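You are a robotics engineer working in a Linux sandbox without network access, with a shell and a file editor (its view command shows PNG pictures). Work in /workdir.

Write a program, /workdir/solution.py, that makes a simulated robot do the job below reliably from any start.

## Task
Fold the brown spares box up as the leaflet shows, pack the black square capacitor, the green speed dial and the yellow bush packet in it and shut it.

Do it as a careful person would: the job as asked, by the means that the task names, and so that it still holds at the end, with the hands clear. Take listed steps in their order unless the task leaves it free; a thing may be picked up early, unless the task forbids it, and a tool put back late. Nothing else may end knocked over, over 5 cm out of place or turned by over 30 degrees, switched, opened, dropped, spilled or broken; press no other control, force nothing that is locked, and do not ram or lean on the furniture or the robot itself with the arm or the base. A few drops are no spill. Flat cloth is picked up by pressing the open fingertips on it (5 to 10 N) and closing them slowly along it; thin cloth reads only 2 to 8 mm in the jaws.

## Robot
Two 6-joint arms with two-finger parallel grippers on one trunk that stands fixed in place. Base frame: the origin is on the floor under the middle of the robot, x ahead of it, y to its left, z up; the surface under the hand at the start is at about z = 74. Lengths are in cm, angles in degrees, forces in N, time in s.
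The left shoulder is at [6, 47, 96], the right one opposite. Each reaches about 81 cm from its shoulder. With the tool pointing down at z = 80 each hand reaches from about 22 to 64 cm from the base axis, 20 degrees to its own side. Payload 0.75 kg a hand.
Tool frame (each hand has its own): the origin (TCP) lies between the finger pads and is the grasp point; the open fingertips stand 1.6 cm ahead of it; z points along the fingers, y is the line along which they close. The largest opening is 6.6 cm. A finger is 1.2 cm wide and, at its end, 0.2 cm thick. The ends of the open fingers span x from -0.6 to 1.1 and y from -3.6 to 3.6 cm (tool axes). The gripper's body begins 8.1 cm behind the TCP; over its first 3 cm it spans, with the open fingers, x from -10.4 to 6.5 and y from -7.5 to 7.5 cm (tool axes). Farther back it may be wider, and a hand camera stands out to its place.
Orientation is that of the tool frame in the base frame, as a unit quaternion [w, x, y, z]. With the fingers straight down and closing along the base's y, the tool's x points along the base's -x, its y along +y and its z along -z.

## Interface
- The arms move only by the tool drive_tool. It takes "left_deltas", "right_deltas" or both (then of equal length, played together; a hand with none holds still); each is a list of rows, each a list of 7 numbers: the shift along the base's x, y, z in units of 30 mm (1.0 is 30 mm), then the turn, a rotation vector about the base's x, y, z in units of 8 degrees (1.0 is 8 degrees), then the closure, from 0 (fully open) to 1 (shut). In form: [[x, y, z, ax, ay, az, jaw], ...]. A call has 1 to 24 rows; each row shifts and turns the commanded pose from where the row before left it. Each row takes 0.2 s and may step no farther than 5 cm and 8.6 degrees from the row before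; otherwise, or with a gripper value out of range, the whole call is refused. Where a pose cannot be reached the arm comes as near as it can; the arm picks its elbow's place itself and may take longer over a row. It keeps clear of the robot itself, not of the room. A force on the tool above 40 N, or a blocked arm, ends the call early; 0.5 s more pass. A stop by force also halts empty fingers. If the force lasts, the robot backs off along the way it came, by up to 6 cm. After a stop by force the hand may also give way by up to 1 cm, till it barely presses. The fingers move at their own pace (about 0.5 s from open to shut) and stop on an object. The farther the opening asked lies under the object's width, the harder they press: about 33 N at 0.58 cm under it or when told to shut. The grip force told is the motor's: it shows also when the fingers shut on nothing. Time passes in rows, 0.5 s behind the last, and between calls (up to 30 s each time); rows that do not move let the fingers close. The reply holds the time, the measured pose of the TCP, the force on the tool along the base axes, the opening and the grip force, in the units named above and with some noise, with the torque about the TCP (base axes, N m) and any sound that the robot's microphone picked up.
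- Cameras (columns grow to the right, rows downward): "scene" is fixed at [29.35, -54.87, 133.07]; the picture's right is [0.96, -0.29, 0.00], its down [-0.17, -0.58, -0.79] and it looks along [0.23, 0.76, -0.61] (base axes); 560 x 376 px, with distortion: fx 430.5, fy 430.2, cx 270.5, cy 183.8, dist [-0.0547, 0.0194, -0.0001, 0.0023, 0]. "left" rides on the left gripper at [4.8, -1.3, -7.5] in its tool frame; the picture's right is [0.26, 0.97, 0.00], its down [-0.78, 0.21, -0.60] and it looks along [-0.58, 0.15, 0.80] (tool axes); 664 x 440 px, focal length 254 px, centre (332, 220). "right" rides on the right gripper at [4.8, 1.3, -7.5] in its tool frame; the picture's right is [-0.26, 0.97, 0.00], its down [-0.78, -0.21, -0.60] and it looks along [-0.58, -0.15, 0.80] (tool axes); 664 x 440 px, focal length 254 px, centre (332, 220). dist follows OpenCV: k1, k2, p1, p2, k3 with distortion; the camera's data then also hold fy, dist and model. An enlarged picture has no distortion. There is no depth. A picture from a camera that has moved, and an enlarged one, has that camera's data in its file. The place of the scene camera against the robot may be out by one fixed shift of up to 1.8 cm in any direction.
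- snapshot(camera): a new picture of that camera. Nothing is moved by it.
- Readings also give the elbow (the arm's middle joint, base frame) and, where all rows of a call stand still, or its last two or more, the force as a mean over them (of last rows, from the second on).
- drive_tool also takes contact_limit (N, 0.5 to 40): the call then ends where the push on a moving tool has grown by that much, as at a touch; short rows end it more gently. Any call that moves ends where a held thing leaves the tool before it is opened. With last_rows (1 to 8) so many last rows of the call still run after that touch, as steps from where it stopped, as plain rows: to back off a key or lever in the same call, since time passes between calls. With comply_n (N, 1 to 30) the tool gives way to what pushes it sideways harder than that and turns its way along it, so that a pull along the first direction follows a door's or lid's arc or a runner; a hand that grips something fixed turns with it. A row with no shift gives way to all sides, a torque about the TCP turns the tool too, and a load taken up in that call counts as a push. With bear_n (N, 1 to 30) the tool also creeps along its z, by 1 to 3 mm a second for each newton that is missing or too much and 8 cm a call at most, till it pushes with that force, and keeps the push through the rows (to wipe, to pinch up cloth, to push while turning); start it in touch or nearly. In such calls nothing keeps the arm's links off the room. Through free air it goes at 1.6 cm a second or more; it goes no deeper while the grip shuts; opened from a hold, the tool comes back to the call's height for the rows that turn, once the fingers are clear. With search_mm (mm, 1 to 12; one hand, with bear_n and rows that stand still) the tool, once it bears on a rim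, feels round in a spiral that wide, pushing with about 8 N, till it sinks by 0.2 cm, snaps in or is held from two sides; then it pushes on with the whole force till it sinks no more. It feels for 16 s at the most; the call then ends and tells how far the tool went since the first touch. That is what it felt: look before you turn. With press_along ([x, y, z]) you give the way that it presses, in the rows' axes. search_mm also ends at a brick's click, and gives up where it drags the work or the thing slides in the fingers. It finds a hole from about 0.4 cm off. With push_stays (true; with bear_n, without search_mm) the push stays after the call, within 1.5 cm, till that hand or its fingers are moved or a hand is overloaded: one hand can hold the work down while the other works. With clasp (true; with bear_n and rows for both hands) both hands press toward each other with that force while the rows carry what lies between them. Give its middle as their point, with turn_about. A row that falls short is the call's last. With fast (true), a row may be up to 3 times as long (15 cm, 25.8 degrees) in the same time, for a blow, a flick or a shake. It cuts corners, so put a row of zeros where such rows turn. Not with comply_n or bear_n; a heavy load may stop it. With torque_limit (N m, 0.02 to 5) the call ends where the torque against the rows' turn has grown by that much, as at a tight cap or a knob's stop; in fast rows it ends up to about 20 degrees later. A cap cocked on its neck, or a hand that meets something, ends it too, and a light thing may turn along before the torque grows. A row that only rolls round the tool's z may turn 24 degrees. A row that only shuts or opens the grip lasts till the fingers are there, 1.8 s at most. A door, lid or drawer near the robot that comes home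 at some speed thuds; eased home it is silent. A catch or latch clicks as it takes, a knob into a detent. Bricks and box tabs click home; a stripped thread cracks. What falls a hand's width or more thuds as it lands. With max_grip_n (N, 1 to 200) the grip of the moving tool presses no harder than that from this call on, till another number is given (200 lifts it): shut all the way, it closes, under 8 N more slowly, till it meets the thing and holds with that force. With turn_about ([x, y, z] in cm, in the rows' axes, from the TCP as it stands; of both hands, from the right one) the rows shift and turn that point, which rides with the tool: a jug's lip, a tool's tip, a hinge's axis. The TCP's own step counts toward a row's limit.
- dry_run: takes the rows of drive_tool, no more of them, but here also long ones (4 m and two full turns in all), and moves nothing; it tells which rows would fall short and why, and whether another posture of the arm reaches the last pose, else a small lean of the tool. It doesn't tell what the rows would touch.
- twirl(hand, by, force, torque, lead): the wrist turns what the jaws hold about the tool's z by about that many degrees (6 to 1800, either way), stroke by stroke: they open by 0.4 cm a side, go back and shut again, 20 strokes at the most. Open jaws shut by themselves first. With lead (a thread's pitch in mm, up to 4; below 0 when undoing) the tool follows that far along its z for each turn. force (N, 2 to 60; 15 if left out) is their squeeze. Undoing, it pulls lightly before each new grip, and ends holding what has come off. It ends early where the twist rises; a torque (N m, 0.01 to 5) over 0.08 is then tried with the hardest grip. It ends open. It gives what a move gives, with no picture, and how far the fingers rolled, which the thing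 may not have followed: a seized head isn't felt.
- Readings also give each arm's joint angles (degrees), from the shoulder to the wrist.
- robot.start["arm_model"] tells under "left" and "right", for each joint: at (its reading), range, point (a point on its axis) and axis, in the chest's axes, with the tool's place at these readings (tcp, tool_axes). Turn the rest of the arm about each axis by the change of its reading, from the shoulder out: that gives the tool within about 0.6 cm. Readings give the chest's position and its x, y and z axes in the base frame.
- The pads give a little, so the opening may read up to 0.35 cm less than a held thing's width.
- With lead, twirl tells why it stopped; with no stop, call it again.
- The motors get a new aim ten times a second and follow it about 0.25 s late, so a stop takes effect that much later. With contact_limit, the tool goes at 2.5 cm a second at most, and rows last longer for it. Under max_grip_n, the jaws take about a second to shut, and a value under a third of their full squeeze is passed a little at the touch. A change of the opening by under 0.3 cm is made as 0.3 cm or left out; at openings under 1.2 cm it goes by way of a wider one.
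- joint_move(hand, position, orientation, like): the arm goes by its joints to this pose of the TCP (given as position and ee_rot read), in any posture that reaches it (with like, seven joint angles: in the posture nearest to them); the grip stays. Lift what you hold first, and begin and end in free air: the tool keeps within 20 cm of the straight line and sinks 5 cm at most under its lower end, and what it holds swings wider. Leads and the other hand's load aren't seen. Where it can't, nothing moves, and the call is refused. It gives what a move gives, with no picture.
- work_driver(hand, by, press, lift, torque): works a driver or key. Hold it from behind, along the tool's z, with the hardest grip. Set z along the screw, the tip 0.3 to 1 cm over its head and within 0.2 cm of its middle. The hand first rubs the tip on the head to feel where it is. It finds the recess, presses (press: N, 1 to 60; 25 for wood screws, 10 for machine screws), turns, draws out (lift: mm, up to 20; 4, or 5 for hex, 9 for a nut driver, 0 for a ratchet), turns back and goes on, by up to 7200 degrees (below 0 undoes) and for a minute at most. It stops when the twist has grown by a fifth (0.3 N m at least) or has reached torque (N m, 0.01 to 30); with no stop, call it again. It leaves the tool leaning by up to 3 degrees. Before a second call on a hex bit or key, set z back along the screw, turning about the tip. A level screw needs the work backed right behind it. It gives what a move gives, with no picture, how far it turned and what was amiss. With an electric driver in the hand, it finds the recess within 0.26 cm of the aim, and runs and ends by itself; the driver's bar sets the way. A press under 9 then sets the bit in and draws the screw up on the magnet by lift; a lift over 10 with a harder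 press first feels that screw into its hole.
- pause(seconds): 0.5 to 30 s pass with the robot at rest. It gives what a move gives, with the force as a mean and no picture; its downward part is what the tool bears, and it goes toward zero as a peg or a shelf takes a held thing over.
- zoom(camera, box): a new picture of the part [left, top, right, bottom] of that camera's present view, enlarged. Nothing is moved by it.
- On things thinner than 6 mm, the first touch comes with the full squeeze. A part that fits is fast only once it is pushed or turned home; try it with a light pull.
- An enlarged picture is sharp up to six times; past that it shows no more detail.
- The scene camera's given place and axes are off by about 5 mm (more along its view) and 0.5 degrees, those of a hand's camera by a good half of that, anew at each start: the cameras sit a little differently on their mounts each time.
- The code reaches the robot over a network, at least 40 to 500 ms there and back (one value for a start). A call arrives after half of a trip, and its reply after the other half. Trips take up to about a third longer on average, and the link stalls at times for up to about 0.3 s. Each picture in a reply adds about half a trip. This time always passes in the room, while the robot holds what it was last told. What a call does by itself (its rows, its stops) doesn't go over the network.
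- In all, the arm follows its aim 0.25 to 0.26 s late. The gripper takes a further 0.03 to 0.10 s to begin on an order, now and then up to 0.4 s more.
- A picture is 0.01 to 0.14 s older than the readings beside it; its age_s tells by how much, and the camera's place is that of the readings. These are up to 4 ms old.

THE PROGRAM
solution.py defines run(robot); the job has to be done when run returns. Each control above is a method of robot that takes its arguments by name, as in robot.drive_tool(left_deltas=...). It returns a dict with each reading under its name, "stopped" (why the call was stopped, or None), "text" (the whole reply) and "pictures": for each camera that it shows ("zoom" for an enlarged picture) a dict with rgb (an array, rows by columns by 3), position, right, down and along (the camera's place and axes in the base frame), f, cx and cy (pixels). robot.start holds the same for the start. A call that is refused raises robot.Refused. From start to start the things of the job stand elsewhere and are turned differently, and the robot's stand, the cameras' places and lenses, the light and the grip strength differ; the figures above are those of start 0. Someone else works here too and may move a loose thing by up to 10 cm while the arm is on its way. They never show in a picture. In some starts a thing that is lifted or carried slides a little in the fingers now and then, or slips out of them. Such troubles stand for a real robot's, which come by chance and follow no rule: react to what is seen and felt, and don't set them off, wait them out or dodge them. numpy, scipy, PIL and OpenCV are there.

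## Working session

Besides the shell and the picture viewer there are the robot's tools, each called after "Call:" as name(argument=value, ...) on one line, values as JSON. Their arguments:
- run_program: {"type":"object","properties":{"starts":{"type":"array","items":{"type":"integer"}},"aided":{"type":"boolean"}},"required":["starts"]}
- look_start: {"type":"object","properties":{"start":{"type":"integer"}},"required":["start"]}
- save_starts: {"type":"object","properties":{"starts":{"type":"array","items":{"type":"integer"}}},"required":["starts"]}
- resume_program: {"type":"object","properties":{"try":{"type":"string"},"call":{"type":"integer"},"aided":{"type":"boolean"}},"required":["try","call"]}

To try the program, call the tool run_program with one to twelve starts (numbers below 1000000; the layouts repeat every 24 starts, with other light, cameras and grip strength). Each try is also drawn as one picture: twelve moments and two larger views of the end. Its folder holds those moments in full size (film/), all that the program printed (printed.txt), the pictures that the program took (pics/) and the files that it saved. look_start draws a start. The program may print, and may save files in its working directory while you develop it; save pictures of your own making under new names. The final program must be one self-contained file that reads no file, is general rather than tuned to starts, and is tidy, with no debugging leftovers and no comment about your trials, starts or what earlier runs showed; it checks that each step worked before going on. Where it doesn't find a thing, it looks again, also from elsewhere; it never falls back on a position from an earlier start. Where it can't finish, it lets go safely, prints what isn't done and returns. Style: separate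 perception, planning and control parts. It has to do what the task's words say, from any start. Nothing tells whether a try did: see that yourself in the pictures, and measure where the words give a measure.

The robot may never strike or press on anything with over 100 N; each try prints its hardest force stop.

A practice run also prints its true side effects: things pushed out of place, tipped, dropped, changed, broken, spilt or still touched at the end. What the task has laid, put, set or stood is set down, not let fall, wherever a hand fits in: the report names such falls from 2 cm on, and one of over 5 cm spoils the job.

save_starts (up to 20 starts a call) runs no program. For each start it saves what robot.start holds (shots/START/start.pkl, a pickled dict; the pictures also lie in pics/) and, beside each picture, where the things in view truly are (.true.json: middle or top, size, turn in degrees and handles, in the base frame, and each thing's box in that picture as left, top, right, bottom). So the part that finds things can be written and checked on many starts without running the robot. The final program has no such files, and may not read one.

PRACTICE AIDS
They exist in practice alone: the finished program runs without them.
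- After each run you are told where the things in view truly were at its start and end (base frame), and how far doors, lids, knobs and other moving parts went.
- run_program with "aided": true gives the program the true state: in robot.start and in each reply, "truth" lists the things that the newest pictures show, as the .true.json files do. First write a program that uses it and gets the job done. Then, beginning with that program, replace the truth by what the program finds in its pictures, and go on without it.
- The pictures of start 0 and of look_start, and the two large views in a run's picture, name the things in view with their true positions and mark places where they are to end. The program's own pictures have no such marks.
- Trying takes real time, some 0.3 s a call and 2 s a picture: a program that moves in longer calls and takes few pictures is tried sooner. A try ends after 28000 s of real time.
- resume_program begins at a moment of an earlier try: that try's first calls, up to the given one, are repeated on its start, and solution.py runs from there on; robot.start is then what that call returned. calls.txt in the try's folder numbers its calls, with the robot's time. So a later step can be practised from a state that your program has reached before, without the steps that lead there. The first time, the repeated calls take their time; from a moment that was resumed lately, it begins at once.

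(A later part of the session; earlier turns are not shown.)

```bash
cd /workdir/dev; sed -n 290,800p ../solution.py
```

```text
SOLID_Y = -7.5                           # right of this a fingertip may sink into the gap between two tables
LEAST_EASE = 0.2
CLAMP_Y = 7.9                            # the middle of the finished front wall
WING_ROOM = 6.6                          # the lid's wings come down this far from the middle
SKEWS = (12, -12, 24, -24)
HALF_SHUT = 58                           # the lid's angle when its flap is bent in


def lean(tilt, heading, roll=0.0):
    """Tool axes with the fingers tilted from the vertical toward a heading."""
    out = vec(cosd(heading), sind(heading), 0)
    return frame(out * sind(tilt) - UP * cosd(tilt), np.cross(UP, out)) @ turn(UP, roll)


def pad_axes(inward, tilt, skew, finger, twist=0.0):
    """Tool axes with that finger's pad facing inward, and upward by tilt.

    The tool leans sideways by skew; twist brings the lower corner of the fingertip to the fore."""
    across = np.cross(UP, inward)
    normal = inward * cosd(tilt) + UP * sind(tilt) + across * np.sign(skew) * np.tan(np.radians(twist))
    down = inward * sind(tilt) - UP * cosd(tilt)
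    return frame(down * cosd(skew) + across * sind(skew), -finger * normal)


def bearing_of(side, point):
    reach = point - SHOULDER[side]
    return np.degrees(np.arctan2(reach[1], reach[0]))


def signs(name):
    """On which side of the box (far: 1) and at which end (back: 1) a panel is."""
    return (1 if 'far' in name else -1), (-1 if 'front' in name else 1)


def placed(balls, position, axes):
    return np.c_[balls[:, :3] @ axes.T + position, balls[:, 3]]


def arm_balls(side, q, width):
    position, axes, _, pivots = chain(side, q)
    forearm = np.c_[np.linspace(pivots[3], pivots[2], 7)[1:], np.full(6, 3.2)]
    return np.vstack([placed(gripper_balls(side, width), position, axes), forearm])


def gap(balls, others):
    return (cdist(balls[:, :3], others[:, :3]) - balls[:, 3:] - others[:, 3]).min()


def gap_to_points(balls, points):
    return (cdist(balls[:, :3], points).min(1) - balls[:, 3]).min()


def gap_to_platform(balls):
    return (np.linalg.norm(np.maximum(balls[:, [0, 2]] - (PLATFORM_X, PLATFORM_Z), 0), axis=1) - balls[:, 3]).min()


def height_of(balls, free=WORK_Y):
    """How high the balls stay over the table, and over whatever may stand beside the stretch that the box needs."""
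    beside = np.maximum(free[0] - balls[:, 1], balls[:, 1] - free[1])
    height, clutter = balls[:, 2] - TABLE_Z, np.where(balls[:, 1] > 0, 8.5, 5.0)
    return (np.minimum(height, np.hypot(np.minimum(beside, 0), np.maximum(height - clutter, 0))) - balls[:, 3]).min()


class Stance:
    """One way to take a fingertip through some steps, and how much room the arm has on it.

    It begins at a ready point above the first step. ease is the scarcest margin, as a share of what is wanted."""

    def __init__(self, side, finger, steps, rims, ready=None, free=WORK_Y):
        self.side, self.finger, self.steps, self.axes = side, finger, steps, steps[0].axes
        first = steps[0].point
        self.ready = replace(steps[0], point=vec(*first[:2], max(CLEAR_Z, first[2] + 3.5)) if ready is None else ready)
        self.ease, self.stretch, margins, balls, postures = -np.inf, np.inf, [], [], []
        for step in [self.ready] + steps[:-1:max(1, len(steps) // 4)] + steps[-1:]:
            position = step.point - step.axes @ fingertip(finger, step.width)
            q = inverse(side, position, step.axes)
            if q is None or postures and np.abs(q - postures[-1]).max() > 120:
                return
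            stretch = np.linalg.norm(position - step.axes[:, 2] * HAND - SHOULDER[side])
            self.stretch = min(self.stretch, stretch)
            margins += [(60.3 - stretch) / 2.5, (JOINT_HIGH[1] - q[1]) / 8, (JOINT_HIGH[4] - q[4]) / 10,
                        (175 - np.abs(q[[2, 3, 5]]).max()) / 15, (q[4] - 5) / 12]
            postures.append(q)
            balls.append(arm_balls(side, q, step.width))
        self.start, self.balls = postures[0], np.vstack(balls)
        self.ease = min(*margins, gap_to_platform(self.balls) + 0.5, height_of(self.balls, free) / 2.5, gap_to_points(self.balls, rims) / 2)

    def follow_box(self, old, new):
        """Carries the steps along with a box that has shifted."""
        spin = new.axes @ old.axes.T
        self.steps = [replace(step, point=new.at(*old.local(step.point)), axes=spin @ step.axes) for step in self.steps]


def best(stances):
    """The stance with most room; earlier ones win where there is plenty."""
    stance = max(stances, key=lambda s: min(s.ease, 1.2))
    if stance.ease < LEAST_EASE:
        raise Trouble('no arm can get at it there')
    return stance


def rate_pairs(firsts, seconds):
    usable = [[s for s in stances if s.ease > 0] for stances in (firsts, seconds)]
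    top = (0.0, None, None)
    for a, b in product(*usable):
        if min(a.ease, b.ease, 1.3) > top[0]:
            top = max(top, (min(a.ease, b.ease, (gap(a.balls, b.balls) - 1.5) / 3, 1.3), a, b), key=lambda pair: pair[0])
    return top


def best_pair(firsts, seconds):
    """The two stances, one for each arm, that leave most room."""
    ease, first, second = rate_pairs(firsts, seconds)
    if ease < LEAST_EASE:
        raise Trouble('the arms cannot get at it there')
    return first, second


def resting(side):
    s = 1 if side == 'left' else -1
    point = vec(33, s * 30, 99)
    return Stance(side, 0, [Step(point, lean(10, -s * 30), OPEN)], ZERO[None], ready=point)


HOME = {side: resting(side).start for side in SHOULDER}


def plan_route(now, goals, widths, rims):
    """Joint angles through which the arms swing to their goals, clear of each other and of all on the table."""
    def room(state):
        balls = {side: np.vstack([arm_balls(side, q, widths[side]), placed(finger_balls(widths[side]), *forward(side, q))])
                 for side, q in state.items()}
        moving = np.vstack([balls[side] for side in goals])
        return min(gap(*balls.values()) - 4, height_of(moving) - 6, gap_to_points(moving, rims) - 2, gap_to_platform(moving) - 0.5)

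    def raised(state):
        poses = {side: forward(side, state[side]) for side in goals}
        higher = {side: inverse(side, p + UP * np.clip(98 - p[2], 0, 10), R) for side, (p, R) in poses.items()}
        return state | {side: q for side, q in higher.items() if q is not None and np.abs(q - state[side]).max() < 60}

    mix = lambda left, right: {'left': left['left'], 'right': right['right']}
    end, home = now | goals, now | {side: HOME[side] for side in goals}
    wanted, rated = min(0, room(now), room(end)) - 0.3, []
    for a, b in ((now, end), (raised(now), raised(end))):
        for between in ([], [mix(b, a)], [mix(a, b)], [mix(home, a), mix(home, b)], [mix(a, home), mix(b, home)],
                        [home, mix(home, b)], [home, mix(b, home)]):
            states = [now, a, *between, b, end]
            legs = [(p, q) for p, q in zip(states, states[1:]) if any(np.abs(p[s] - q[s]).max() > 0.05 for s in goals)]
            least = min((room({s: p[s] + (q[s] - p[s]) * share for s in p}) for p, q in legs
                         for share in np.linspace(0.05, 1, 14)), default=0.0)
            rated.append((least, [{side: q[side] for side in goals} for _, q in legs]))
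            if least >= wanted:
                return rated[-1][1]
    least, route = max(rated, key=lambda pair: pair[0])
    if least < wanted - 2.5:
        raise Trouble('there is no clear way for the arms')
    return route


def viewing(side, target, tilt, heading, distance, across, rims):
    """A stance in which the camera has the target in the part of its picture that the fingers leave clear."""
    sight = lean(tilt, heading)[:, 2]
    axes = frame(sight, across) @ turn(Y, 13) @ turn(UP, 15 if side == 'left' else -15)
    point = target - sight * distance + axes @ (fingertip(0, OPEN) - CAMERA[side])
    return Stance(side, 0, [Step(point, axes, OPEN)], rims, ready=point)


def plan_look(box, focus, distance):
    """Two views of the box, one from each side."""
    target, rims = box.at(*focus, 2), box.rims()
    views = {'left': product((25, 33, 42), (-90, -70, -50, -30)), 'right': product((28, 36, 44), (55, 35, 75, 15))}
    return best_pair(*[[viewing(side, target, *view, distance, box.axes @ Y, rims) for view in own] for side, own in views.items()])


def plan_peek(box, target, holder, headings=(45, 60, 30, 75)):
    """A slanting view of a spot for the free hand, while the other holds on."""
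    side, s = OTHER[holder.side], 1 if holder.side == 'left' else -1
    views = [viewing(side, target, tilt, box.yaw + s * heading, 33, box.axes @ Y, box.rims())
             for heading, tilt in product(headings, (40, 33, 48))]
    return best_pair(views, [holder])[0]


def plan_calibration(box):
    """Pairs of views of the flat blank with the wrists turned in many ways."""
    rims, pairs = box.rims(), []
    for tilt, aside, roll, distance in ((12, 0, 60, 24), (40, 25, 120, 30), (42, -30, 20, 26), (20, -20, -60, 30), (38, 20, -120, 24)):
        options = []
        for side, y, s in (('left', 17, 1), ('right', -7, -1)):
            target = box.at(0, y)
            headings = [bearing_of(side, target) + s * (aside + more) for more in (0, -25, 25)]
            options.append([viewing(side, target, tilt + more, heading, distance, lean(0, heading, s * roll)[:, 1], rims)
                            for more, heading in product((0, 8, 16, 24), headings)])
        ease, *pair = rate_pairs(*options)
        if ease > 0.3:
            pairs.append(pair)
    return pairs


def pressing_stances(side, points, rims, tilts=(15, 23, 30, 34, 38)):
    """Ways to press with the shut fingers on these points. An arm that is folded tight is too stiff for it."""
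    heading = bearing_of(side, points[0])
    stances = [Stance(side, 0, [Step(p, lean(tilt, heading + aside, roll), 0.0) for p in points], rims)
               for tilt, aside, roll in product(tilts, (0, -17, 17, -38, 38), (0, -45, 45, -90, 90, -140, 140, 180))]
    for stance in stances:
        stance.ease = min(stance.ease, (stance.stretch - 19) / 11)
    return stances


def holders(side, box, spots, rims=None):
    rims = box.rims() if rims is None else rims
    return [stance for spot in spots for stance in pressing_stances(side, [box.at(*spot, CARD)], rims)]


def plan_spot(box, spot, planner, *details):
    """The place nearest to the spot at which the box can be worked on, even if it comes to lie a little off."""
    def workable(x, y, yaw):
        with suppress(Trouble):
            return all(planner(Box(x + dx, y + dy, yaw, box.angles), *details) for dx, dy in product((0.6, -0.6), repeat=2))

    places = (vec(*spot) + shift for shift in ((0, 0, 0), (-1.5, 0, 0), (0, 1.5, 0), (0, -1.5, 0), (1.5, 0, 0), (-2.5, 0, -2)))
    return next((place for place in places if workable(*place)), spot)


def plan_drag(box, goal):
    """Both hands press on the blank and slide it."""
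    rims = np.vstack([box.rims(), goal.rims()])
    front = (-11.5, -5) if box.angles['inner'] < 5 else (-2, -5) if box.angles['front'] < 20 else (2, -1)
    spots = {'right': product((0, 4, -3), front), 'left': product((0, 4), (19, 15, 11, 23))}
    options = [[stance for spot in own for stance in
                pressing_stances(side, [box.at(*spot, CARD), goal.at(*spot, CARD)], rims, (15, 8, 23, 30, 37))]
               for side, own in spots.items()]
    return best_pair(*options)


@dataclass
class Fold:
    """A panel that is lifted off the table and folded over. Places are in the box frame."""
    name: str
    inward: np.ndarray
    width: float
    pry_at: tuple
    crease_at: tuple
    hold_at: tuple
    worker: str
    tilts: tuple
    preload: float = 14.0
    twist: float = 15.0

    def point(self, box, at, angle):
        """Where the pad's tip is when it holds the panel at this angle."""
        hinge, inward = box.at(*at, CARD / 2), box.axes @ self.inward
        out = -inward * cosd(angle) + UP * sind(angle)
        if angle <= 90:
            return hinge + out * self.width - UP * min(1.3, self.width * sind(angle)) - inward * 0.15
        return hinge + out * (self.width - 1.3) + (-inward * sind(angle) - UP * cosd(angle)) * 0.25


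FOLDS = {fold.name: fold for fold in (
    Fold('far side', -X, 5.25, (HALF, -2), (HALF, 5), ((-5, -5), (-5, -2), (-3, -3)), 'left', (12,)),
    Fold('near side', X, 5.25, (-HALF, -2), (-HALF, 5), ((5, -5), (5, -2), (5, 0), (3, -3)), 'left', (10,)),
    Fold('inner', Y, 5.15, (0, -13.8), (0, -13.8), ((0, 4), (0, 2)), 'right', (20,)),
    Fold('far wing', -X, 4.42, (WING_X, 20.5), (WING_X, 24), ((-5.5, 16.5), (-5.5, 19)), 'left', (12,)),
    Fold('near wing', X, 4.42, (-WING_X, 20.5), (-WING_X, 24.5), ((2, 16.5), (0, 16.5), (4, 18)), 'left', (10, 20)),
    Fold('flap', -Y, 4.49, (-1, FLAP_Y), (1, FLAP_Y), ((-3, 16.5), (0, 16.5)), 'left', (16,), 10.0),
)}


def plan_fold(box, fold, limit):
    inward = box.axes @ fold.inward
    path = [fold.point(box, fold.pry_at, 0) - inward * 1.2, fold.point(box, fold.pry_at, 70),
            fold.point(box, fold.crease_at, 30) - inward * 1.5, fold.point(box, fold.crease_at, limit)]
    if path[0][1] < SOLID_Y:
        raise Trouble('the panel lies too near the edge of the table')
    rims = box.rims([name for name in PANELS if fold.name in (name, PANELS[name][0])])
    workers = [Stance(fold.worker, finger, [Step(p, pad_axes(inward, tilt, skew, finger, fold.twist), OPEN) for p in path], rims)
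               for tilt, skew, finger in product(fold.tilts, SKEWS, (1, -1))]
    return best_pair(workers, holders(OTHER[fold.worker], box, fold.hold_at))


def ear_point(box, name, angle, lever=4.4):
    """Where a fingertip is when it holds the ear at this angle from outside."""
    s, e = signs(name)
    wall = box.angles[PANELS[name][0]]
    hinge = vec(s * (HALF + 1.6 * cosd(wall)), e * EAR_Y, 1.7)
    flat, inward = Y * e, vec(-s * sind(wall), 0, cosd(wall))
    along, outside = flat * cosd(angle) + inward * sind(angle), flat * sind(angle) - inward * cosd(angle)
    x, y, _ = hinge + along * lever + outside * (0.15 + 0.7 * abs(sind(angle)))
    return box.at(x, y, np.interp(angle, (0, 35, 70, 150), (2.7, 3.0, 2.5, 1.7)))


def plan_ear(box, name):
    s, e = signs(name)
    side = 'left' if e > 0 else 'right'
    rims, inward = box.rims([name]), -s * box.axes @ X
    behind = np.interp(box.angles[name], (-48, -32, -15, 60), (-70, -55, -55, 20))
    path = [ear_point(box, name, behind, 5.5), *(ear_point(box, name, angle) for angle in (max(behind, 0), 90, 130))]
    workers = [Stance(side, finger, [Step(p, pad_axes(inward, tilt, skew * s * e, finger), width)
                                     for p, tilt, width in zip(path, (first_tilt, 10, 10, 10), (OPEN, OPEN, 3.5, 3.5))], rims)
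               for first_tilt, skew, finger in product((10, 0), (20, 28, 12), (1, -1))]
    if box.angles['front'] > 80:
        return best_pair(workers, [plan_lid_hold(box)])
    return best_pair(workers, holders(OTHER[side], box, [(-s * x, -e * y) for x, y in ((2, 3), (2, 11), (4, -3))], rims))


def plan_nudge(box, name, angle):
    """The shut fingers lean a standing side wall over to this angle."""
    s, _ = signs(name)
    outside = 1 if angle > box.angles[name] else -1
    inward, rims = -s * box.axes @ X, box.rims([name, name.replace('side', 'back ear')])
    spot = lambda a, off: box.at(s * (HALF + WALL * cosd(a) + outside * off), 4.5, 4.2)
    path = [spot(box.angles[name], 2.2), spot(angle, 0.5)]
    workers = [Stance('left', 0, [Step(p, pad_axes(inward, 8, skew * s, finger), 0.0) for p in path], rims)
               for skew, finger in product((20, 28, 12, 36), (1, -1))]
    return best_pair(workers, holders('right', box, [(-s * x, y) for x, y in ((2, -3), (2, 0), (4, 3))]))


def plan_pull(box):
    """The right hand stands the inner wall up, pinches it and draws the front wall up by it."""
    rims, inward, fold = box.rims(WALLS), box.axes @ Y, FOLDS['inner']
    along = lambda a: vec(0, -cosd(a), sind(a))

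    def pinch(front, tilt):
        crease = vec(0, -HALF, CARD / 2) + WALL * along(front) + 0.67 * along((front + 90 - tilt) / 2)
        return box.at(*(crease + np.interp(front, (0, 25), (3.0, 2.1)) * along(90 - tilt)))

    workers = []
    for skew, finger in product((0, *SKEWS), (1, -1)):
        axes = lambda tilt: pad_axes(inward, tilt, skew, finger)
        steps = [Step(fold.point(box, (0, -14.1), box.angles['inner']) - inward * 1.8, axes(15), OPEN)]
        steps += [Step(pinch(front, tilt), axes(tilt), 0.0) for front, tilt in zip(np.linspace(0, 84, 9), np.linspace(15, 2, 9))]
        workers.append(Stance('right', finger, steps, rims))
    return best_pair(workers, holders('left', box, ((0, -2), (0, 0)), rims))


# The leading fingertip's way over the front wall: y from the wall's foot, z, the tool's tilt, the opening.
ROLL = ((-8.5, 7.5, 30, 0), (-5.2, 8.3, 30, 0), (-3.2, 9.0, 30, 0), (-1.2, 9.3, 30, 2), (0.6, 9.0, 30, 4), (1.7, 8.3, 30, 5.5),
        (2.2, 7.6, 28, 5.5), (2.5, 6.9, 26, 5.3), (2.8, 6.0, 23, 5.0), (3.0, 5.0, 19, 4.6), (3.2, 4.0, 14, 4.2),
        (3.2, 3.0, 9, 3.9), (3.0, 2.0, 4, 3.6), (2.7, 1.4, 0, 3.2))
# Where the inner wall is already bent far over, the trailing finger first stands the front wall up.
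SECOND_ROLL = ((-2.0, 8.2, 42, 6.6), (1.5, 8.2, 42, 6.6), (4.1, 8.2, 42, 6.6), (3.5, 6.8, 33, 5.2), (3.2, 5.6, 24, 4.5), *ROLL[-5:])


def plan_roll(box):
    """The right hand rolls the inner wall over and clamps it; the left holds the base and then lies across the rim."""
    rims, inward = box.rims(WALLS), box.axes @ Y
    axes, point = lean(66, box.yaw - 90), box.at(6, -CLAMP_Y - 1.3, 6.0)
    presser = Stance('left', 0, [Step(point, axes, 0.0)], rims, ready=point - axes[:, 2] * 6 + UP * 4)
    way = ROLL if sum(box.angles[name] for name in WALLS) < 115 else SECOND_ROLL
    worker = Stance('right', 1, [Step(box.at(-4, y - HALF, z), pad_axes(inward, tilt, -12, -1), width) for y, z, tilt, width in way], rims)
    return *best_pair([worker], holders('left', box, ((0, 2), (0, 4)), rims)), best([presser])


def plan_carry(box, goal):
    """A hand takes the tray by a side wall. A squeeze on the front wall would work its tabs loose."""
    stances = []
    for name, (side, y) in product(SIDES, (('right', -2), ('left', 2))):
        s, _ = signs(name)
        rims = np.vstack([b.rims([name]) for b in (box, goal)])
        stances += [Stance(side, 0, [Step(b.at(s * HALF, y, 3.2), pad_axes(b.axes @ X, 0, skew, finger), 3.2) for b in (box, goal)], rims)
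                    for skew, finger in product((0, *SKEWS, 36, -36), (1, -1))]
    return best(stances)


def plan_item_look(box, target):
    """Two views of a spot on the table, both from the robot's side."""
    rims = box.rims()
    return best_pair(*[[viewing(side, target + Y * s * 5, tilt, -s * heading, distance, Y, rims)
                        for distance, tilt, heading in product((36, 42), (25, 35, 45), (30, 50, 10))]
                       for side, s in (('left', 1), ('right', -1))])


def reaching(side, spot, tilt, heading, roll, width, obstacles, lift=0.0):
    """A stance with upright pads on both sides of a spot on the table."""
    axes = lean(tilt, heading, roll)
    point = spot + axes[:, 2] * vec(0.9, 0.9, 0) + UP * (0.6 * sind(tilt) + lift)
    ready, free = vec(*(point - axes[:, 2] * 9)[:2], CLEAR_Z + 1 + lift), (min(WORK_Y[0], spot[1] - 12), max(WORK_Y[1], spot[1] + 12))
    stance = Stance(side, 0, [Step(point, axes, width)], obstacles, ready, free)
    fingers = placed(finger_balls(width), point - axes @ fingertip(0, width), axes)
    stance.ease = min(stance.ease, gap_to_points(fingers, obstacles) / 0.6)
    return stance


def plan_pack(box, item, others):
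    """How to take the item, and how to set it down in a free quarter of the box."""
    walls = [box.at(*box.local(point)[:2], z) for point in box.rims() if point[2] > TABLE_Z + 4.5 for z in (1, 2.5, 4, 5.4)]
    obstacles = np.vstack(walls + [part for other in others for part in other.parts()])
    slots = [box.at(x, y, CARD) for x, y in product((2.9, -2.9), (3.4, -2.4))]
    slots = [slot for slot in slots if all(np.linalg.norm(slot - other.place) > 4.4 for other in others)]
    takes = []
    for side, tilt, roll, quarter, off in product(SHOULDER, (0, 12, 22, 32, 40, 47, 54), (0, 180), range(4), (0, 12, -12, 24, -24, 36, -36)):
        length, width = item.size[quarter % 2], item.size[1 - quarter % 2]
        span = min(width * cosd(off) + length * abs(sind(off)), np.hypot(length, width))
        take = reaching(side, item.place, tilt, item.yaw + 90 * quarter + off, roll, min(OPEN, max(span, 2 * item.foot) + 2.6), obstacles)
        if take.ease > 0:
            takes.append((min(take.ease, 0.9) - abs(off) / 60 - 0.5 * (quarter % 2) - tilt / 150, take, tilt, roll, width, 90 * quarter + off))
    for _, take, tilt, roll, width, skew in sorted(takes, key=lambda option: -option[0])[:10]:
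        puts = []
        for less, aside, slot in product(range(0, min(tilt, 30) + 1, 10), (0, 25, -25, 50, -50), slots):
            heading = bearing_of(take.side, slot) + aside
            put = reaching(take.side, slot, tilt - less, heading, roll, width + 1.4, obstacles, 2.2 * sind(less))
            corners = np.vstack(replace(item, place=slot, yaw=heading - skew).parts())
            put.ease = min(put.ease, (WING_ROOM - np.abs((corners - box.origin) @ box.axes[:, 0]).max()) / 1.8)
            puts.append(put)
        put = max(puts, key=lambda stance: min(stance.ease, 0.9), default=None)
        if put and put.ease > LEAST_EASE:
            take.ready, put.ready = replace(take.ready, width=OPEN), replace(put.ready, width=0.0)
            return take, put
    raise Trouble(f'no hand can get at the {item.name}')


def lid_edge(box, angle, radius=20.6):
    """A point on the back wall and lid, swung up together about the back wall's foot."""
    return box.at(0, HALF + radius * cosd(angle), CARD / 2 + radius * sind(angle))


def lid_face(box, angle, radius=5.2):
    """Where a fingertip pushes on the outside of the lid while the back wall stands upright."""
    return box.at(0, HALF - radius * sind(angle), 5.47 + radius * cosd(angle))


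def lid_angle(box, point):
    _, y, z = box.local(point)
    return np.degrees(np.arctan2(HALF - y, z - 5.47))


def straddling(box, angle, finger):
    """One open finger holds the lid at this angle; the other stands behind the back wall and keeps the box from sliding."""
    point = lid_face(box, angle)
    tilt = min(48, np.degrees(np.arccos((HALF + 0.1 - box.local(point)[1]) / OPEN)))
    return Step(point, pad_axes(-box.axes @ Y, tilt, 0, -finger), OPEN)


def flap_face(box, lid, flap, radius):
    """Where a fingertip pushes on the outside of the flap."""
    out = lambda angle: box.axes @ vec(0, -sind(angle), cosd(angle))
    return box.at(0, HALF, 5.47) + out(lid) * 15.3 + out(lid + flap) * radius + out(lid + flap - 90) * 0.4


def plan_lid_hold(box):
    """The right fingers lie across the near side wall, out of the lid's way."""
    rims = box.rims()
    return best(Stance('right', 0, [Step(box.at(-6.9, -3.7, 5.5), lean(tilt, box.yaw + heading, roll), 0.0)], rims)
                for tilt, heading, roll in product((55, 60, 50), (45, 30, 55), (180, 0)))


def plan_lid_lift(box):
    """The left hand pinches the flap and draws lid and back wall up by it."""
    inward, rims = box.axes @ Y, box.rims(['flap'])
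    tilts = {a: np.interp(a, (0, 60), (-13, 32)) for a in range(0, 61, 10)}
    along = lambda tilt: UP * cosd(tilt) - inward * sind(tilt)
    grip = lambda a: lid_edge(box, a, 20.6 + min(a, 10) * 0.04) + along(tilts[a]) * 1.5
    return best(Stance('left', 0, [Step(grip(a), pad_axes(inward, tilt, skew, finger), 4.0 if a else OPEN) for a, tilt in tilts.items()], rims)
                for skew, finger in product((0, *SKEWS), (1, -1)))


def plan_lid_sweep(box):
    """The left fingers get behind the lid, stand the back wall up, and come to straddle the lid's crease."""
    inward, rims, stances = box.axes @ Y, box.rims(PANELS), []
    under = lambda a: lid_edge(box, a, 20.5) - (inward * cosd(64) + UP * sind(64)) * np.interp(a, (22, 70), (4.5, 3.5)) + inward * 0.6
    lifting = [under(22) + inward * 4, *map(under, range(22, 71, 12)), lid_edge(box, 77, 12), lid_edge(box, 88, 10)]
    for roll, finger in product((180, 0), (1, -1)):
        if box.angles['back'] + box.angles['lid'] < 75:
            steps = [Step(point, lean(48, box.yaw - 90, roll), 0.0) for point in lifting] + [replace(straddling(box, 8, finger), width=0.0)]
            steps += [straddling(box, angle, finger) for angle in (13, 28, 43)]
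        else:
            steps = [Step(box.at(0, y, 8.4), pad_axes(-inward, 55, 0, -finger), OPEN) for y in (17, 11, 8, 6.3, 4.8)]
        steps += [straddling(box, angle, finger) for angle in (HALF_SHUT, 90)]
        stances.append(Stance('left', finger, steps, rims, ready=steps[0].point + UP * 9 + inward * 3))
    return best(stances)


def tucking(box, lid):
    """Where a fingertip keeps the flap within the front wall as the lid comes down."""
    flap, radius = np.interp(lid, (56, 66, 74, 81), (121, 126, 122, 110)), np.interp(lid, (72, 81), (2.6, 1.6))
    return flap_face(box, lid, flap, radius)


def plan_tuck(box):
    """The right fingers bend the flap in under the half shut lid, and lead it down behind the front wall."""
    rims = box.rims(PANELS)
    points = [flap_face(box, box.angles['lid'], flap, 3.2) for flap in (25, 50, 72, 95, 118)] + [tucking(box, 81)]
    return best(Stance('right', 0, [Step(point, lean(tilt, box.yaw + heading, roll), 0.0) for point in points],
                       rims, ready=box.at(0, -15, 14)) for tilt, heading, roll in product((45, 40, 35), (75, 60, 45), (180, 0)))


def plan_lid_press(box):
    """The right fingers press the tucked lid down."""
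    points, rims = (lid_face(box, box.angles['lid'], 13) + UP * 2, box.at(0, -5, 6.5)), box.rims(PANELS)
    return best(Stance('right', 0, [Step(point, lean(tilt, box.yaw + heading, roll), 0.0) for point in points], rims)
                for tilt, heading, roll in product((45, 40, 35), (75, 60, 45), (180, 0)))


def plan_lift(box):
    return plan_lid_lift(box), plan_lid_hold(box)


def plan_shut(box):
    plan_tuck(box.folded({'lid': HALF_SHUT}))
    return plan_lid_sweep(box), plan_lid_hold(box)


# ---------------------------------------------------------------- perception

NAMES = list(PANELS)
HUE_STEP = 0.075        # log(green / red) of card over that of wood


def _lineage(name):
    return [name] + _lineage(PANELS[name][0]) if name else []
```

```bash
cd /workdir/dev; sed -n 1285,1535p ../solution.py
```

```text
        return fit


# ---------------------------------------------------------------- control

JOINT_PLAY = vec(0.15, 0.6, 0.4, 0.12, 0.2, 0.12)      # degrees by which friction holds each joint back
JOINT_STIFFNESS = vec(70, 265, 280, 25, 100, 20)       # N m per radian


class Arm:
    """One soft arm. Its command leads the pose aimed at by the joints' play and by the push that is wanted."""

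    def __init__(self, side, reply):
        self.side = side
        self.finger = 0
        self.error = np.zeros(6)       # by how many degrees each joint is truly beyond its reading
        self.read(reply)
        self.width = min(OPEN, self.opening)
        self.restart()

    def read(self, reply):
        side = self.side
        w, x, y, z = reply[side + '_ee_rot']
        position, axes = vec(*reply[side + '_position']), Rotation.from_quat([x, y, z, w]).as_matrix()
        self.force = vec(*reply[side + '_wrist_force'])
        self.opening = reply[side + '_width']
        q = np.delete(vec(*reply[side + '_joint angles']), 2)
        weights = vec(1, 1, 1, 5, 5, 5)
        for _ in range(2):
            p, R = forward(side, q)
            J = jacobian(side, q) * weights[:, None]
            rest = np.r_[position - p, rotvec(axes @ R.T)] * weights
            q = q + np.degrees(np.linalg.solve(J.T @ J + 0.5 * np.eye(6), J.T @ rest))
        self.joints = q + self.error

    def correct(self, change):
        """Takes in that the joints are this much farther from their readings."""
        self.error, self.joints = self.error + change, self.joints + change
        self.aim, self.command = self.aim + change, self.command + change

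    @property
    def axes(self):
        return forward(self.side, self.joints)[1]

    @property
    def offset(self):
        return fingertip(self.finger, self.width)

    @property
    def tip(self):
        p, R = forward(self.side, self.joints)
        return p + R @ self.offset

    @property
    def target(self):
        p, R = forward(self.side, self.aim)
        return p + R @ self.offset

    def restart(self):
        """After a stop the robot's command is the measured pose."""
        self.aim, self.command = self.joints.copy(), self.joints.copy()
        self.lead, self.travel, self.push = np.zeros(6), np.zeros(6), ZERO

    def resync(self):
        """In free air the command is the measured pose plus the play of each joint's last way."""
        lead = np.clip(self.command - self.joints, -JOINT_PLAY, JOINT_PLAY)
        self.lead = np.where(np.abs(self.travel) > 0.6, np.sign(self.travel) * JOINT_PLAY, lead)
        self.aim, self.command, self.push = self.joints.copy(), self.joints + self.lead, ZERO

    def row(self, shift=ZERO, spin=ZERO):
        return [*map(float, shift / 3), *map(float, spin / 8), float(np.clip(1 - self.width / OPEN, 0, 1))]

    def rows_to_joints(self, q):
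        change = q - self.aim
        self.lead = np.clip(self.lead + 25 * change, -JOINT_PLAY, JOINT_PLAY)
        self.travel = np.where(self.travel * change > 0, self.travel + change, change)
        torque = jacobian(self.side, q, self.offset)[:3].T @ self.push / 100
        p0, R0 = forward(self.side, self.command - self.error)
        self.aim, self.command = q, q + self.lead + np.degrees(torque / JOINT_STIFFNESS)
        p1, R1 = forward(self.side, self.command - self.error)
        shift, spin = p1 - p0, np.degrees(rotvec(R1 @ R0.T))
        count = int(max(1, np.ceil(np.linalg.norm(shift) / 4.9), np.ceil(np.linalg.norm(spin) / 8.5)))
        return [self.row(shift / count, spin / count)] * count

    def rows_along(self, steps, pace=1.0):
        """Rows that take the working tip through these steps in straight lines, at most pace cm a row."""
        rows, before = [], dict(vars(self))
        self.travel = np.zeros(6)
        for step in steps:
            p0, R0, width0, push0 = self.target, forward(self.side, self.aim)[1], self.width, self.push
            p1 = p0 if step.point is None else step.point
            spin = ZERO if step.axes is None else rotvec(step.axes @ R0.T)
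            width1 = width0 if step.width is None else step.width
            push1 = push0 if step.push is None else step.push
            count = int(max(step.rows, np.ceil(np.linalg.norm(p1 - p0) / pace), np.ceil(np.linalg.norm(spin) / 0.12)))
            for share in np.arange(1, count + 1) / count:
                self.width, self.push = width0 + (width1 - width0) * share, push0 + (push1 - push0) * share
                axes = rotation(spin * share) @ R0
                q = inverse(self.side, p0 + (p1 - p0) * share - axes @ self.offset, axes)
                if q is None or np.abs(q - self.aim).max() > 60:
                    vars(self).update(before)
                    raise Trouble(f'the {self.side} hand cannot reach {np.round(p1, 1)}')
                rows += self.rows_to_joints(q)
        return rows

    def rows_relaxing(self, leaving):
        """Rows that take the strain off a tip in contact, but for that along the way by which it will leave."""
        lag, axes = self.tip - self.target, forward(self.side, self.aim)[1]
        q = inverse(self.side, self.tip - leaving * (lag @ leaving) - axes @ self.offset, axes)
        self.aim, self.push = self.aim if q is None else q, ZERO
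        return self.rows_to_joints(self.aim) + [self.row()]

    def rows_swinging(self, goal, count):
        """Rows that go by the joints, so that no wrist joint runs into its stop."""
        start = self.aim
        self.travel, self.push = np.zeros(6), ZERO
        return [row for share in np.arange(1, count + 1) / count for row in self.rows_to_joints(start + (goal - start) * share)]

    def swing_length(self, goal):
        poses = [forward(self.side, q) for q in np.linspace(self.aim, goal, 9)]
        return int(8 * max(max(np.linalg.norm(b[0] - a[0]) / 4.0, np.linalg.norm(rotvec(b[1] @ a[1].T)) / 0.135)
                           for a, b in zip(poses, poses[1:]))) + 2


class Hands:
    """Drives the two arms."""

    def __init__(self, robot):
        self.robot = robot
        self.reply = robot.start
        self.clicks = 0
        self.arms = {side: Arm(side, robot.start) for side in SHOULDER}

    def listen(self, reply):
        self.clicks += sum(line.count('click') for line in reply['text'].splitlines() if 'heard' in line)
        return reply

    def note(self, reply):
        self.reply = self.listen(reply)
        for arm in self.arms.values():
            arm.read(reply)

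    def snapshot(self, side):
        return self.listen(self.robot.snapshot(camera=side))['pictures'][side]

    def wait(self, seconds):
        if seconds:
            self.note(self.robot.pause(seconds=seconds))

    def play(self, rows, **options):
        """Plays the rows of one or both arms."""
        count = max(map(len, rows.values()))
        rows = {arm: own + [arm.row()] * (count - len(own)) for arm, own in rows.items()}
        for first in range(0, count, 24):
            deltas = {arm.side + '_deltas': own[first:first + 24] for arm, own in rows.items()}
            try:
                self.note(self.robot.drive_tool(**deltas, **options))
                stopped = self.reply['stopped']
                if any(float(cm) > 1.5 or float(degrees) > 8 for cm, degrees in
                       re.findall(r'short by ([\d.]+) cm and ([\d.]+) degrees', self.reply['text'])):
                    stopped = 'an arm fell short of its goal'
            except self.robot.Refused as refusal:
                stopped = str(refusal)
            if stopped:
                for arm in rows:
                    arm.restart()
                if 'held thing' in stopped:
                    return
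                raise Trouble(stopped)

    def move(self, arm, *steps, pace=2.5, **options):
        self.play({arm: arm.rows_along(steps, pace)}, **options)

    def follow(self, paths, pace):
        """Takes each arm through its steps one by one, and makes up for the height by which friction leaves the tip off."""
        bias = dict.fromkeys(paths, 0.0)
        for steps in zip(*paths.values()):
            self.play({arm: arm.rows_along([replace(step, point=step.point + UP * bias[arm])], pace) for arm, step in zip(paths, steps)})
            for arm, step in zip(paths, steps):
                bias[arm] = np.clip(bias[arm] + 0.8 * (step.point[2] - arm.tip[2]), -1.5, 1.5)

    def settle(self, points, tolerance=0.35):
        """In free air: goes on toward each arm's point till the readings say that it is there."""
        for _ in range(3):
            self.play({arm: arm.rows_along([Step(point, push=ZERO)], 2.5) for arm, point in points.items()})
            for arm in points:
                arm.resync()
            points = {arm: point for arm, point in points.items() if np.linalg.norm(arm.tip - point) > tolerance}
            if not points:
                break

    def swing(self, goals):
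        """In free air: takes the arms by their joints to these angles, in step with each other."""
        count = max(arm.swing_length(q) for arm, q in goals.items())
        self.play({arm: arm.rows_swinging(q, count) for arm, q in goals.items()})
        for arm in goals:
            arm.resync()

    def bear(self, steps, newtons, along=-UP, **options):
        """Goes through each arm's steps while the robot itself keeps the tools pressing."""
        self.play({arm: arm.rows_along(own) for arm, own in steps.items()},
                  bear_n=float(newtons), press_along=list(map(float, along)), **options)

    def land(self, arms, newtons=3):
        """Lets the fingertips sink from just above a surface till they rest there."""
        sinking = arms
        for count in range(5):
            before = {arm: arm.tip[2] for arm in sinking}
            self.bear({arm: [Step(rows=5)] for arm in sinking}, newtons)
            sinking = [arm for arm in sinking if not count or before[arm] - arm.tip[2] > 0.1]
            if not sinking:
                break
        for arm in arms:
            arm.aim, arm.command = arm.joints.copy(), arm.joints + arm.lead

    def load(self, arms, newtons):
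        """Builds up a downward push by stages, since how much of it arrives depends on the posture."""
        for _ in range(3):
            steps = {arm: Step(push=arm.push - UP * 0.4 * (newtons - arm.force[2]), rows=2) for arm in arms if arm.force[2] < newtons - 4}
            if steps:
                self.play({arm: arm.rows_along([step]) for arm, step in steps.items()})

    def press(self, arm, newtons, brace=ZERO):
        """Presses down with a tip that has landed, and keeps pressing."""
        self.load([arm], newtons)
        self.bear({arm: [Step(push=arm.push + brace, rows=6)]}, newtons, push_stays=True)

    def back_off(self, shifts):
        """Leaves contacts in which the robot has shifted the command, and finds the command again."""
        starts = {arm: arm.tip for arm in shifts}
        for _ in range(3):
            before = {arm: arm.joints for arm in shifts}
            self.play({arm: arm.rows_relaxing(unit(shift)) + arm.rows_along([Step(arm.target + shift)], 1.5)
                       for arm, shift in shifts.items()})
            for arm in shifts:
                arm.travel, arm.command = arm.joints - before[arm], arm.joints + arm.lead
                arm.resync()
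            shifts = {arm: shift for arm, shift in shifts.items() if (arm.tip - starts[arm]) @ shift < 0.4 * shift @ shift}
            if not shifts:
                break

    def withdraw(self, arm, shift):
        """Shifts the command as it is, also from a pose that the arm was forced into."""
        count = int(np.linalg.norm(shift)) + 1
        self.play({arm: [arm.row(shift / count)] * count})
        arm.restart()


# ---------------------------------------------------------------- the job

EMPTY = 0.3     # the jaws read less than this when they hold nothing
```

```bash
cd /workdir/dev; sed -n 1535,1830p ../solution.py
```

```text
EMPTY = 0.3     # the jaws read less than this when they hold nothing
# Where the box has to lie (x, y, yaw) for the arms to get at its parts.
FAR_WORK, WALL_WORK, PACKING, LID_WORK = (34.5, 13.5, 0), (41.3, 8.4, -3), (35, -3, 0), (39.8, -5.5, -4)
EARS = {'far front ear': 140, 'near front ear': 132, 'far back ear': 133, 'near back ear': 131}     # how far each is swept
BACK_EARS = {'far back ear': (60, 111), 'near back ear': (60, 111)}
LOCKED_WALL = {'front': 90, 'top': 81, 'inner': 99, 'near front ear': 90, 'far front ear': 90}
# How the creases may lie after an attempt at the front wall, and at the lid.
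WALL_STATES = ({'front': (86, 92), 'top': (76, 84), 'inner': (96, 104)},
               {'front': (30, 70), 'top': (0, 20), 'inner': (10, 60)}, {'front': (35, 92), 'top': (15, 66), 'inner': (50, 125)})
RAISED_STATES = ({'back': (0, 60), 'flap': (20, 90)} | BACK_EARS,)
LID_STATES = ({'back': (86, 92), 'lid': (68, 98), 'flap': (84, 110)}, {'back': (0, 40), 'lid': (0, 2), 'flap': (50, 80)},
              {'back': (36, 54), 'lid': (0, 30), 'flap': (50, 80)}, {'back': (44, 60), 'lid': (28, 64), 'flap': (20, 80)})


class Skills:
    """The things that the hands can do to the box. Each ends with the fingertips up in the air."""

    def __init__(self, robot):
        self.hands = Hands(robot)
        self.arms = self.hands.arms
        self.eyes = Eyes(self.hands.snapshot, self.arms)
        self.box = Box(38, 10, 0)
        self.tried, self.creased = Counter(), Counter()
        self.views, self.items, self.missed, self.pressed_home = [], {}, None, False

    @property
    def locked(self):
        """Whether both tabs of the front wall have clicked home."""
        return self.hands.clicks >= 2

    def travel(self, *stances):
        now = {side: arm.aim for side, arm in self.arms.items()}
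        for stance in stances:
            arm = self.arms[stance.side]
            arm.finger, arm.width = stance.finger, stance.ready.width
        widths = {side: arm.width for side, arm in self.arms.items()}
        for leg in plan_route(now, {stance.side: stance.start for stance in stances}, widths, self.box.rims()):
            self.hands.swing({self.arms[side]: q for side, q in leg.items()})

    def views_from(self, stances):
        self.travel(*stances)
        return [self.eyes.take(stance.side) for stance in stances]

    def look(self, guesses=({},)):
        """Stands back and sees how the box is now. The rim needs guessing only from the first roll till it has clicked home."""
        fits, guesses = [], [guess for guess in guesses if 'top' not in guess or self.tried['top'] and not self.locked] or [{}]
        if self.locked:
            self.box = self.box.folded(LOCKED_WALL)
        for focus, distance in (((-2, 4), 40), ((0, 0), 43), ((0, 12), 43)):
            with suppress(Trouble):
                fits.append(self.eyes.track(self.views_from(plan_look(self.box, focus, distance)), self.box, guesses))
                if fits[-1].quality > 0.75:
                    break
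        fit = max(fits, key=lambda fit: fit.quality, default=None)
        if fit is None or fit.quality < 0.5:
            raise Trouble('the box is not to be seen')
        self.box, self.views = fit.box, fit.views

    def glance(self, stances, unsure=(), views=None):
        """Makes sure, from where the hands are, that the box lies as the stances expect."""
        fit = self.eyes.confirm(views or [self.eyes.take(stance.side) for stance in stances], self.box, dict(unsure))
        if fit.shown > 30 and fit.quality < 0.42:
            raise Trouble('the box has moved')
        for stance in stances:
            stance.follow_box(self.box, fit.box)
        self.box = fit.box

    def arrange(self, spot, planner, *details):
        """The plan for a piece of work. The box is first moved to the spot if it lies badly for it."""
        for _ in range(6):
            if self.box.is_near(*spot, 6 if self.locked else 9):
                with suppress(Trouble):
                    return planner(self.box, *details)
            move = self.carry if all(self.box.angles[name] > 68 for name in SIDES) else self.drag
            move(plan_spot(self.box, spot, planner, *details))
            self.look()
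        raise Trouble('the box does not come to lie where the arms get at it')

    def descend(self, points):
        """Takes the tip of each stance over its point, and down to it."""
        arms = {stance: self.arms[stance.side] for stance in points}
        self.hands.play({arms[stance]: arms[stance].rows_along([Step(vec(*point[:2], max(arms[stance].tip[2], point[2])), stance.steps[0].axes),
                                                               Step(point + UP)], 3) for stance, point in points.items()})
        self.hands.settle({arms[stance]: point for stance, point in points.items()})
        return list(arms.values())

    def alight(self, points):
        arms = self.descend({stance: point + UP * 0.8 for stance, point in points.items()})
        self.hands.land(arms)
        return arms

    def rise(self, *arms):
        self.hands.back_off({arm: UP * max(3, CLEAR_Z - arm.tip[2]) for arm in arms})

    def begin(self, worker, holder, newtons, brace=ZERO):
        """Brings both hands over the box, and has the holder press it on the table."""
        self.travel(worker, holder)
        self.glance((worker, holder))
        held, = self.alight({holder: holder.steps[0].point})
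        self.hands.press(held, newtons, brace)
        self.glance((worker,))
        return self.arms[worker.side], held

    def drag(self, spot):
        """Slides the blank toward the spot with both hands."""
        hands, newtons = self.hands, 14
        goal = Box(*spot[:2], self.box.yaw + np.clip(spot[2] - self.box.yaw, -28, 28), self.box.angles)
        stances = plan_drag(self.box, goal)
        self.travel(*stances)
        self.glance(stances)
        arms = self.alight({stance: stance.steps[0].point for stance in stances})
        ends = {arm: goal.at(*self.box.local(arm.tip)) for arm in arms}
        hands.load(arms, newtons)
        downs = {arm: arm.push for arm in arms}
        try:
            for _ in range(4):
                lags = {arm: (end - arm.tip) * vec(1, 1, 0) for arm, end in ends.items()}
                most = max(map(np.linalg.norm, lags.values()))
                if most < 0.6:
                    break
                hands.bear({arm: [Step(arm.target + lag * 0.1, push=downs[arm] + lag / most * newtons / 2, rows=4),
                                  Step(arm.target + lag, rows=int(most / 0.4) + 2)] for arm, lag in lags.items()}, newtons)
            hands.bear({arm: [Step(push=downs[arm], rows=3)] for arm in arms}, newtons)
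        finally:
            self.box = goal.shifted(np.mean([arm.tip - end for arm, end in ends.items()], 0))
        self.rise(*arms)

    def pry(self, fold, stance, preload, newtons=12):
        """Presses a pad against the panel's cut edge and lifts it by friction."""
        hands, inward = self.hands, self.box.axes @ fold.inward
        arm, = self.alight({stance: self.box.at(*fold.pry_at) - inward * (fold.width + 1.2)})
        start, along = arm.tip, np.cross(UP, inward)
        onward = lambda shift: arm.target + shift - along * 0.6 * ((arm.tip - start) @ along)
        past_edge = lambda: (arm.tip - start) @ inward > 2.3
        for count in range(6):
            before = arm.tip
            hands.bear({arm: [Step(onward(inward * 0.7), rows=3)]}, 2)
            if count and (arm.tip - before) @ inward < 0.25 or past_edge():
                break
        for _ in range(3):
            missing = preload + arm.force @ inward
            if missing < 2 or past_edge():
                break
            hands.bear({arm: [Step(push=arm.push + inward * missing * 0.8, rows=4)]}, 2)
        floor, angle = arm.tip[2], 0
        for _ in range(0 if past_edge() else 12):
            to_crease, before = inward * cosd(angle) - UP * sind(angle), arm.tip
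            hands.bear({arm: [Step(onward((inward * sind(angle + 5) + UP * cosd(angle + 5)) * 0.7), rows=4)]}, newtons, to_crease)
            angle = np.degrees(np.arcsin(np.clip((arm.tip[2] - floor) / fold.width, 0, 1)))
            if angle > 50 or (arm.tip - before) @ to_crease > 1.2:
                break
        hands.back_off({arm: -inward * 4 + UP})
        hands.move(arm, Step(vec(*arm.tip[:2], CLEAR_Z + 1)))

    def crease(self, fold, stance, limit, dwell):
        """Folds a lifted panel over to the limit, so far that it springs back to about upright."""
        hands, box = self.hands, self.box
        inward, angle = box.axes @ fold.inward, np.clip(box.angles[fold.name], 25, 50)
        point = lambda a: fold.point(box, fold.crease_at, a)
        step = lambda a: Step(point(a), push=(inward * sind(a) + UP * cosd(a)) * np.interp(a, (angle, 170), (1, 8)))
        arm, = self.descend({stance: point(angle) - inward * 1.5})
        hands.move(arm, *map(step, np.arange(angle + 5, limit, 7)), step(limit), pace=0.7)
        hands.wait(dwell)
        self.creased[fold.name] += 1
        hands.move(arm, *map(step, np.arange(limit - 10, 85, -10)), Step(point(80) - inward * 1.5, push=ZERO), pace=1)
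        self.rise(arm)

    def fold(self, name, spot, limit=None, dwell=0):
        """Lifts a panel off the table and, with a limit, creases it."""
        fold = replace(FOLDS[name], twist=(15, 6)[self.tried[name] % 2])
        self.tried[name] += 1
        worker, holder = self.arrange(spot, plan_fold, fold, limit or 60)
        _, held = self.begin(worker, holder, 23, -6 * self.box.axes @ fold.inward)
        lifted = 17 if limit else 10
        for more in (0, 0, -3):
            if self.box.angles[name] < lifted:
                self.pry(fold, worker, fold.preload + more)
                target = fold.point(self.box, fold.pry_at, 0) + self.box.axes @ fold.inward * 4
                peeks = [plan_peek(self.box, target, holder, headings) for headings in ((100, 90, 110, 80, 70), (45, 60, 30))]
                self.glance((worker,), {name: (0, 80)}, [self.views_from([peek])[0] for peek in peeks])
                if limit or self.box.angles[name] < lifted:
                    self.travel(worker)
        if limit and self.box.angles[name] >= lifted:
            self.crease(fold, worker, limit, dwell)
            self.box = self.box.folded({name: 0.58 * limit})
        self.rise(held)

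    def fold_ear(self, name, reach):
        """Sweeps an ear of a standing side wall into the box."""
        worker, holder = self.arrange(LID_WORK if self.locked else WALL_WORK, plan_ear, name)
        arm, held = self.begin(worker, holder, 14)
        point = lambda *where: ear_point(self.box, name, *where)
        first = np.clip(self.box.angles[name], 0, 60)
        self.descend({worker: worker.steps[0].point})
        angles = np.linspace(first, reach, int(reach - first) // 17 + 1)
        self.hands.follow({arm: [Step(point(a), worker.steps[-1].axes, np.interp(a, (0, 50), (OPEN, 3.5))) for a in angles]}, 0.6)
        self.hands.wait(8)
        self.creased[name] += 1
        self.hands.move(arm, *[Step(point(a)) for a in np.arange(reach - 15, 29, -15)], Step(point(20, 5)), pace=1)
        self.box = self.box.folded({name: 85})
        self.rise(arm)
        self.rise(held)

    def nudge(self, name, angle):
        worker, holder = self.arrange(WALL_WORK, plan_nudge, name, angle)
        arm, held = self.begin(worker, holder, 14)
        start, end = (step.point for step in worker.steps)
        self.descend({worker: start})
        self.hands.follow({arm: [Step(point) for point in np.linspace(start, end, 4)[1:]]}, 0.5)
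        self.hands.move(arm, Step(start), pace=0.6)
        self.rise(arm)
        self.rise(held)

    def pull(self):
        """Raises the front wall by the inner wall."""
        hands = self.hands
        worker, holder = self.arrange(WALL_WORK, plan_pull)
        arm, held = self.begin(worker, holder, 20)
        steps, box = worker.steps, self.box
        self.descend({worker: steps[0].point})
        upright = [Step(FOLDS['inner'].point(box, (0, -13.5), a)) for a in np.arange(box.angles['inner'] + 3, 58, 13)]
        hands.follow({arm: upright + [Step(steps[1].point)]}, 0.6)
        hands.move(arm, Step(width=0.0, rows=10), Step(rows=3))
        hands.follow({arm: steps[2:]}, 0.5)
        hands.wait(10)
        hands.move(arm, Step(width=2.0, rows=4), Step(arm.target - box.axes @ Y * 3, width=OPEN), pace=0.6)
        self.box = box.folded({'front': 50, 'top': 2, 'inner': 20})
        self.rise(arm)
        self.rise(held)

    def roll(self):
        """Rolls the inner wall over the ears, clamps it, and presses on the rim till the tabs click."""
        hands = self.hands
        worker, holder, presser = self.arrange(WALL_WORK, plan_roll)
        planned, unlocked = self.box, lambda _: not self.locked
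        arm, held = self.begin(worker, holder, 15)
        self.descend({worker: worker.steps[0].point})
        self.tried['top'] += 1
        hands.follow({arm: worker.steps[1:]}, 0.5)
        arm.finger = -arm.finger
        hands.move(arm, Step(width=0.0, rows=8), Step(rows=4))
        self.rise(held)
        drawn = self.box.axes @ Y * (self.box.local(arm.tip)[1] + CLAMP_Y)
        self.box = self.box.shifted(drawn).folded({'front': 90, 'top': 70, 'inner': 110})
        presser.follow_box(planned, self.box)
        self.travel(presser)
        hands.settle({held: presser.steps[0].point + UP * 1.2})
        hands.land([held])
        hands.move(arm, Step(width=0.0, rows=2), max_grip_n=5)
        for newtons in takewhile(unlocked, (20, 23, 26, 28)):
            hands.press(held, newtons)
            for _ in takewhile(unlocked, range(2)):
                hands.move(arm, Step(width=2.5, rows=4), Step(rows=3), max_grip_n=200)
                hands.move(arm, Step(width=0.0, rows=4), Step(rows=4))
        hands.move(arm, Step(width=3.0, rows=5), max_grip_n=200)
        self.rise(arm)
        hands.back_off({held: UP * 4})
        hands.move(held, Step(presser.ready.point))

    def carry(self, spot):
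        """Takes the tray by a side wall and slides it to the spot."""
        hands, goal = self.hands, Box(*spot, self.box.angles)
        stance = plan_carry(self.box, goal)
        self.travel(stance, resting(OTHER[stance.side]))
        self.glance((stance,))
        arm, = self.descend({stance: stance.steps[0].point})
        hands.move(arm, Step(width=0.0, rows=8), Step(rows=3))
        end = goal.at(*self.box.local(arm.tip))
        hands.move(arm, Step(end, goal.axes @ self.box.axes.T @ arm.axes), pace=0.8)
        hands.move(arm, Step(arm.target + (end - arm.tip) * vec(1, 1, 0)), Step(width=3.0, rows=5))
        self.box = goal
        self.rise(arm)

    def seek(self, item):
        """Finds the item in the last views of the box, or else from one place after another.

        Where a close look has just missed the item, the views of the box are believed only if it is in there."""
        views, self.items = self.views, {}
        for spot in ((58, 10), (56, -4), (58, 26), (44, 22), (40, -6), (32, 20), None):
            seen = [find_item(views, each, self.box, vec(50, 10), 34) for each in ITEMS]
            self.items |= {each.name: each for each in seen if each}
            found = self.items.get(item.name)
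            if found and (self.missed != item.name or views is not self.views or self.box.covers(found.place)):
                return found
            self.items.pop(item.name, None)
            with suppress(Trouble):
                views = self.views_from(plan_item_look(self.box, vec(*spot, TABLE_Z))) if spot else []
        return None

    def reach_for(self, item):
        """Brings the open fingers round the item. Returns the stances for its old place and for its place in the box."""
        hands, others = self.hands, [other for other in self.items.values() if other.name != item.name]
        for _ in range(3):
            take, put = plan_pack(self.box, item, others)
            self.travel(take, resting(OTHER[take.side]))
            expected, item = item, find_item([self.eyes.take(take.side)], item, self.box, item.place, 12)
```

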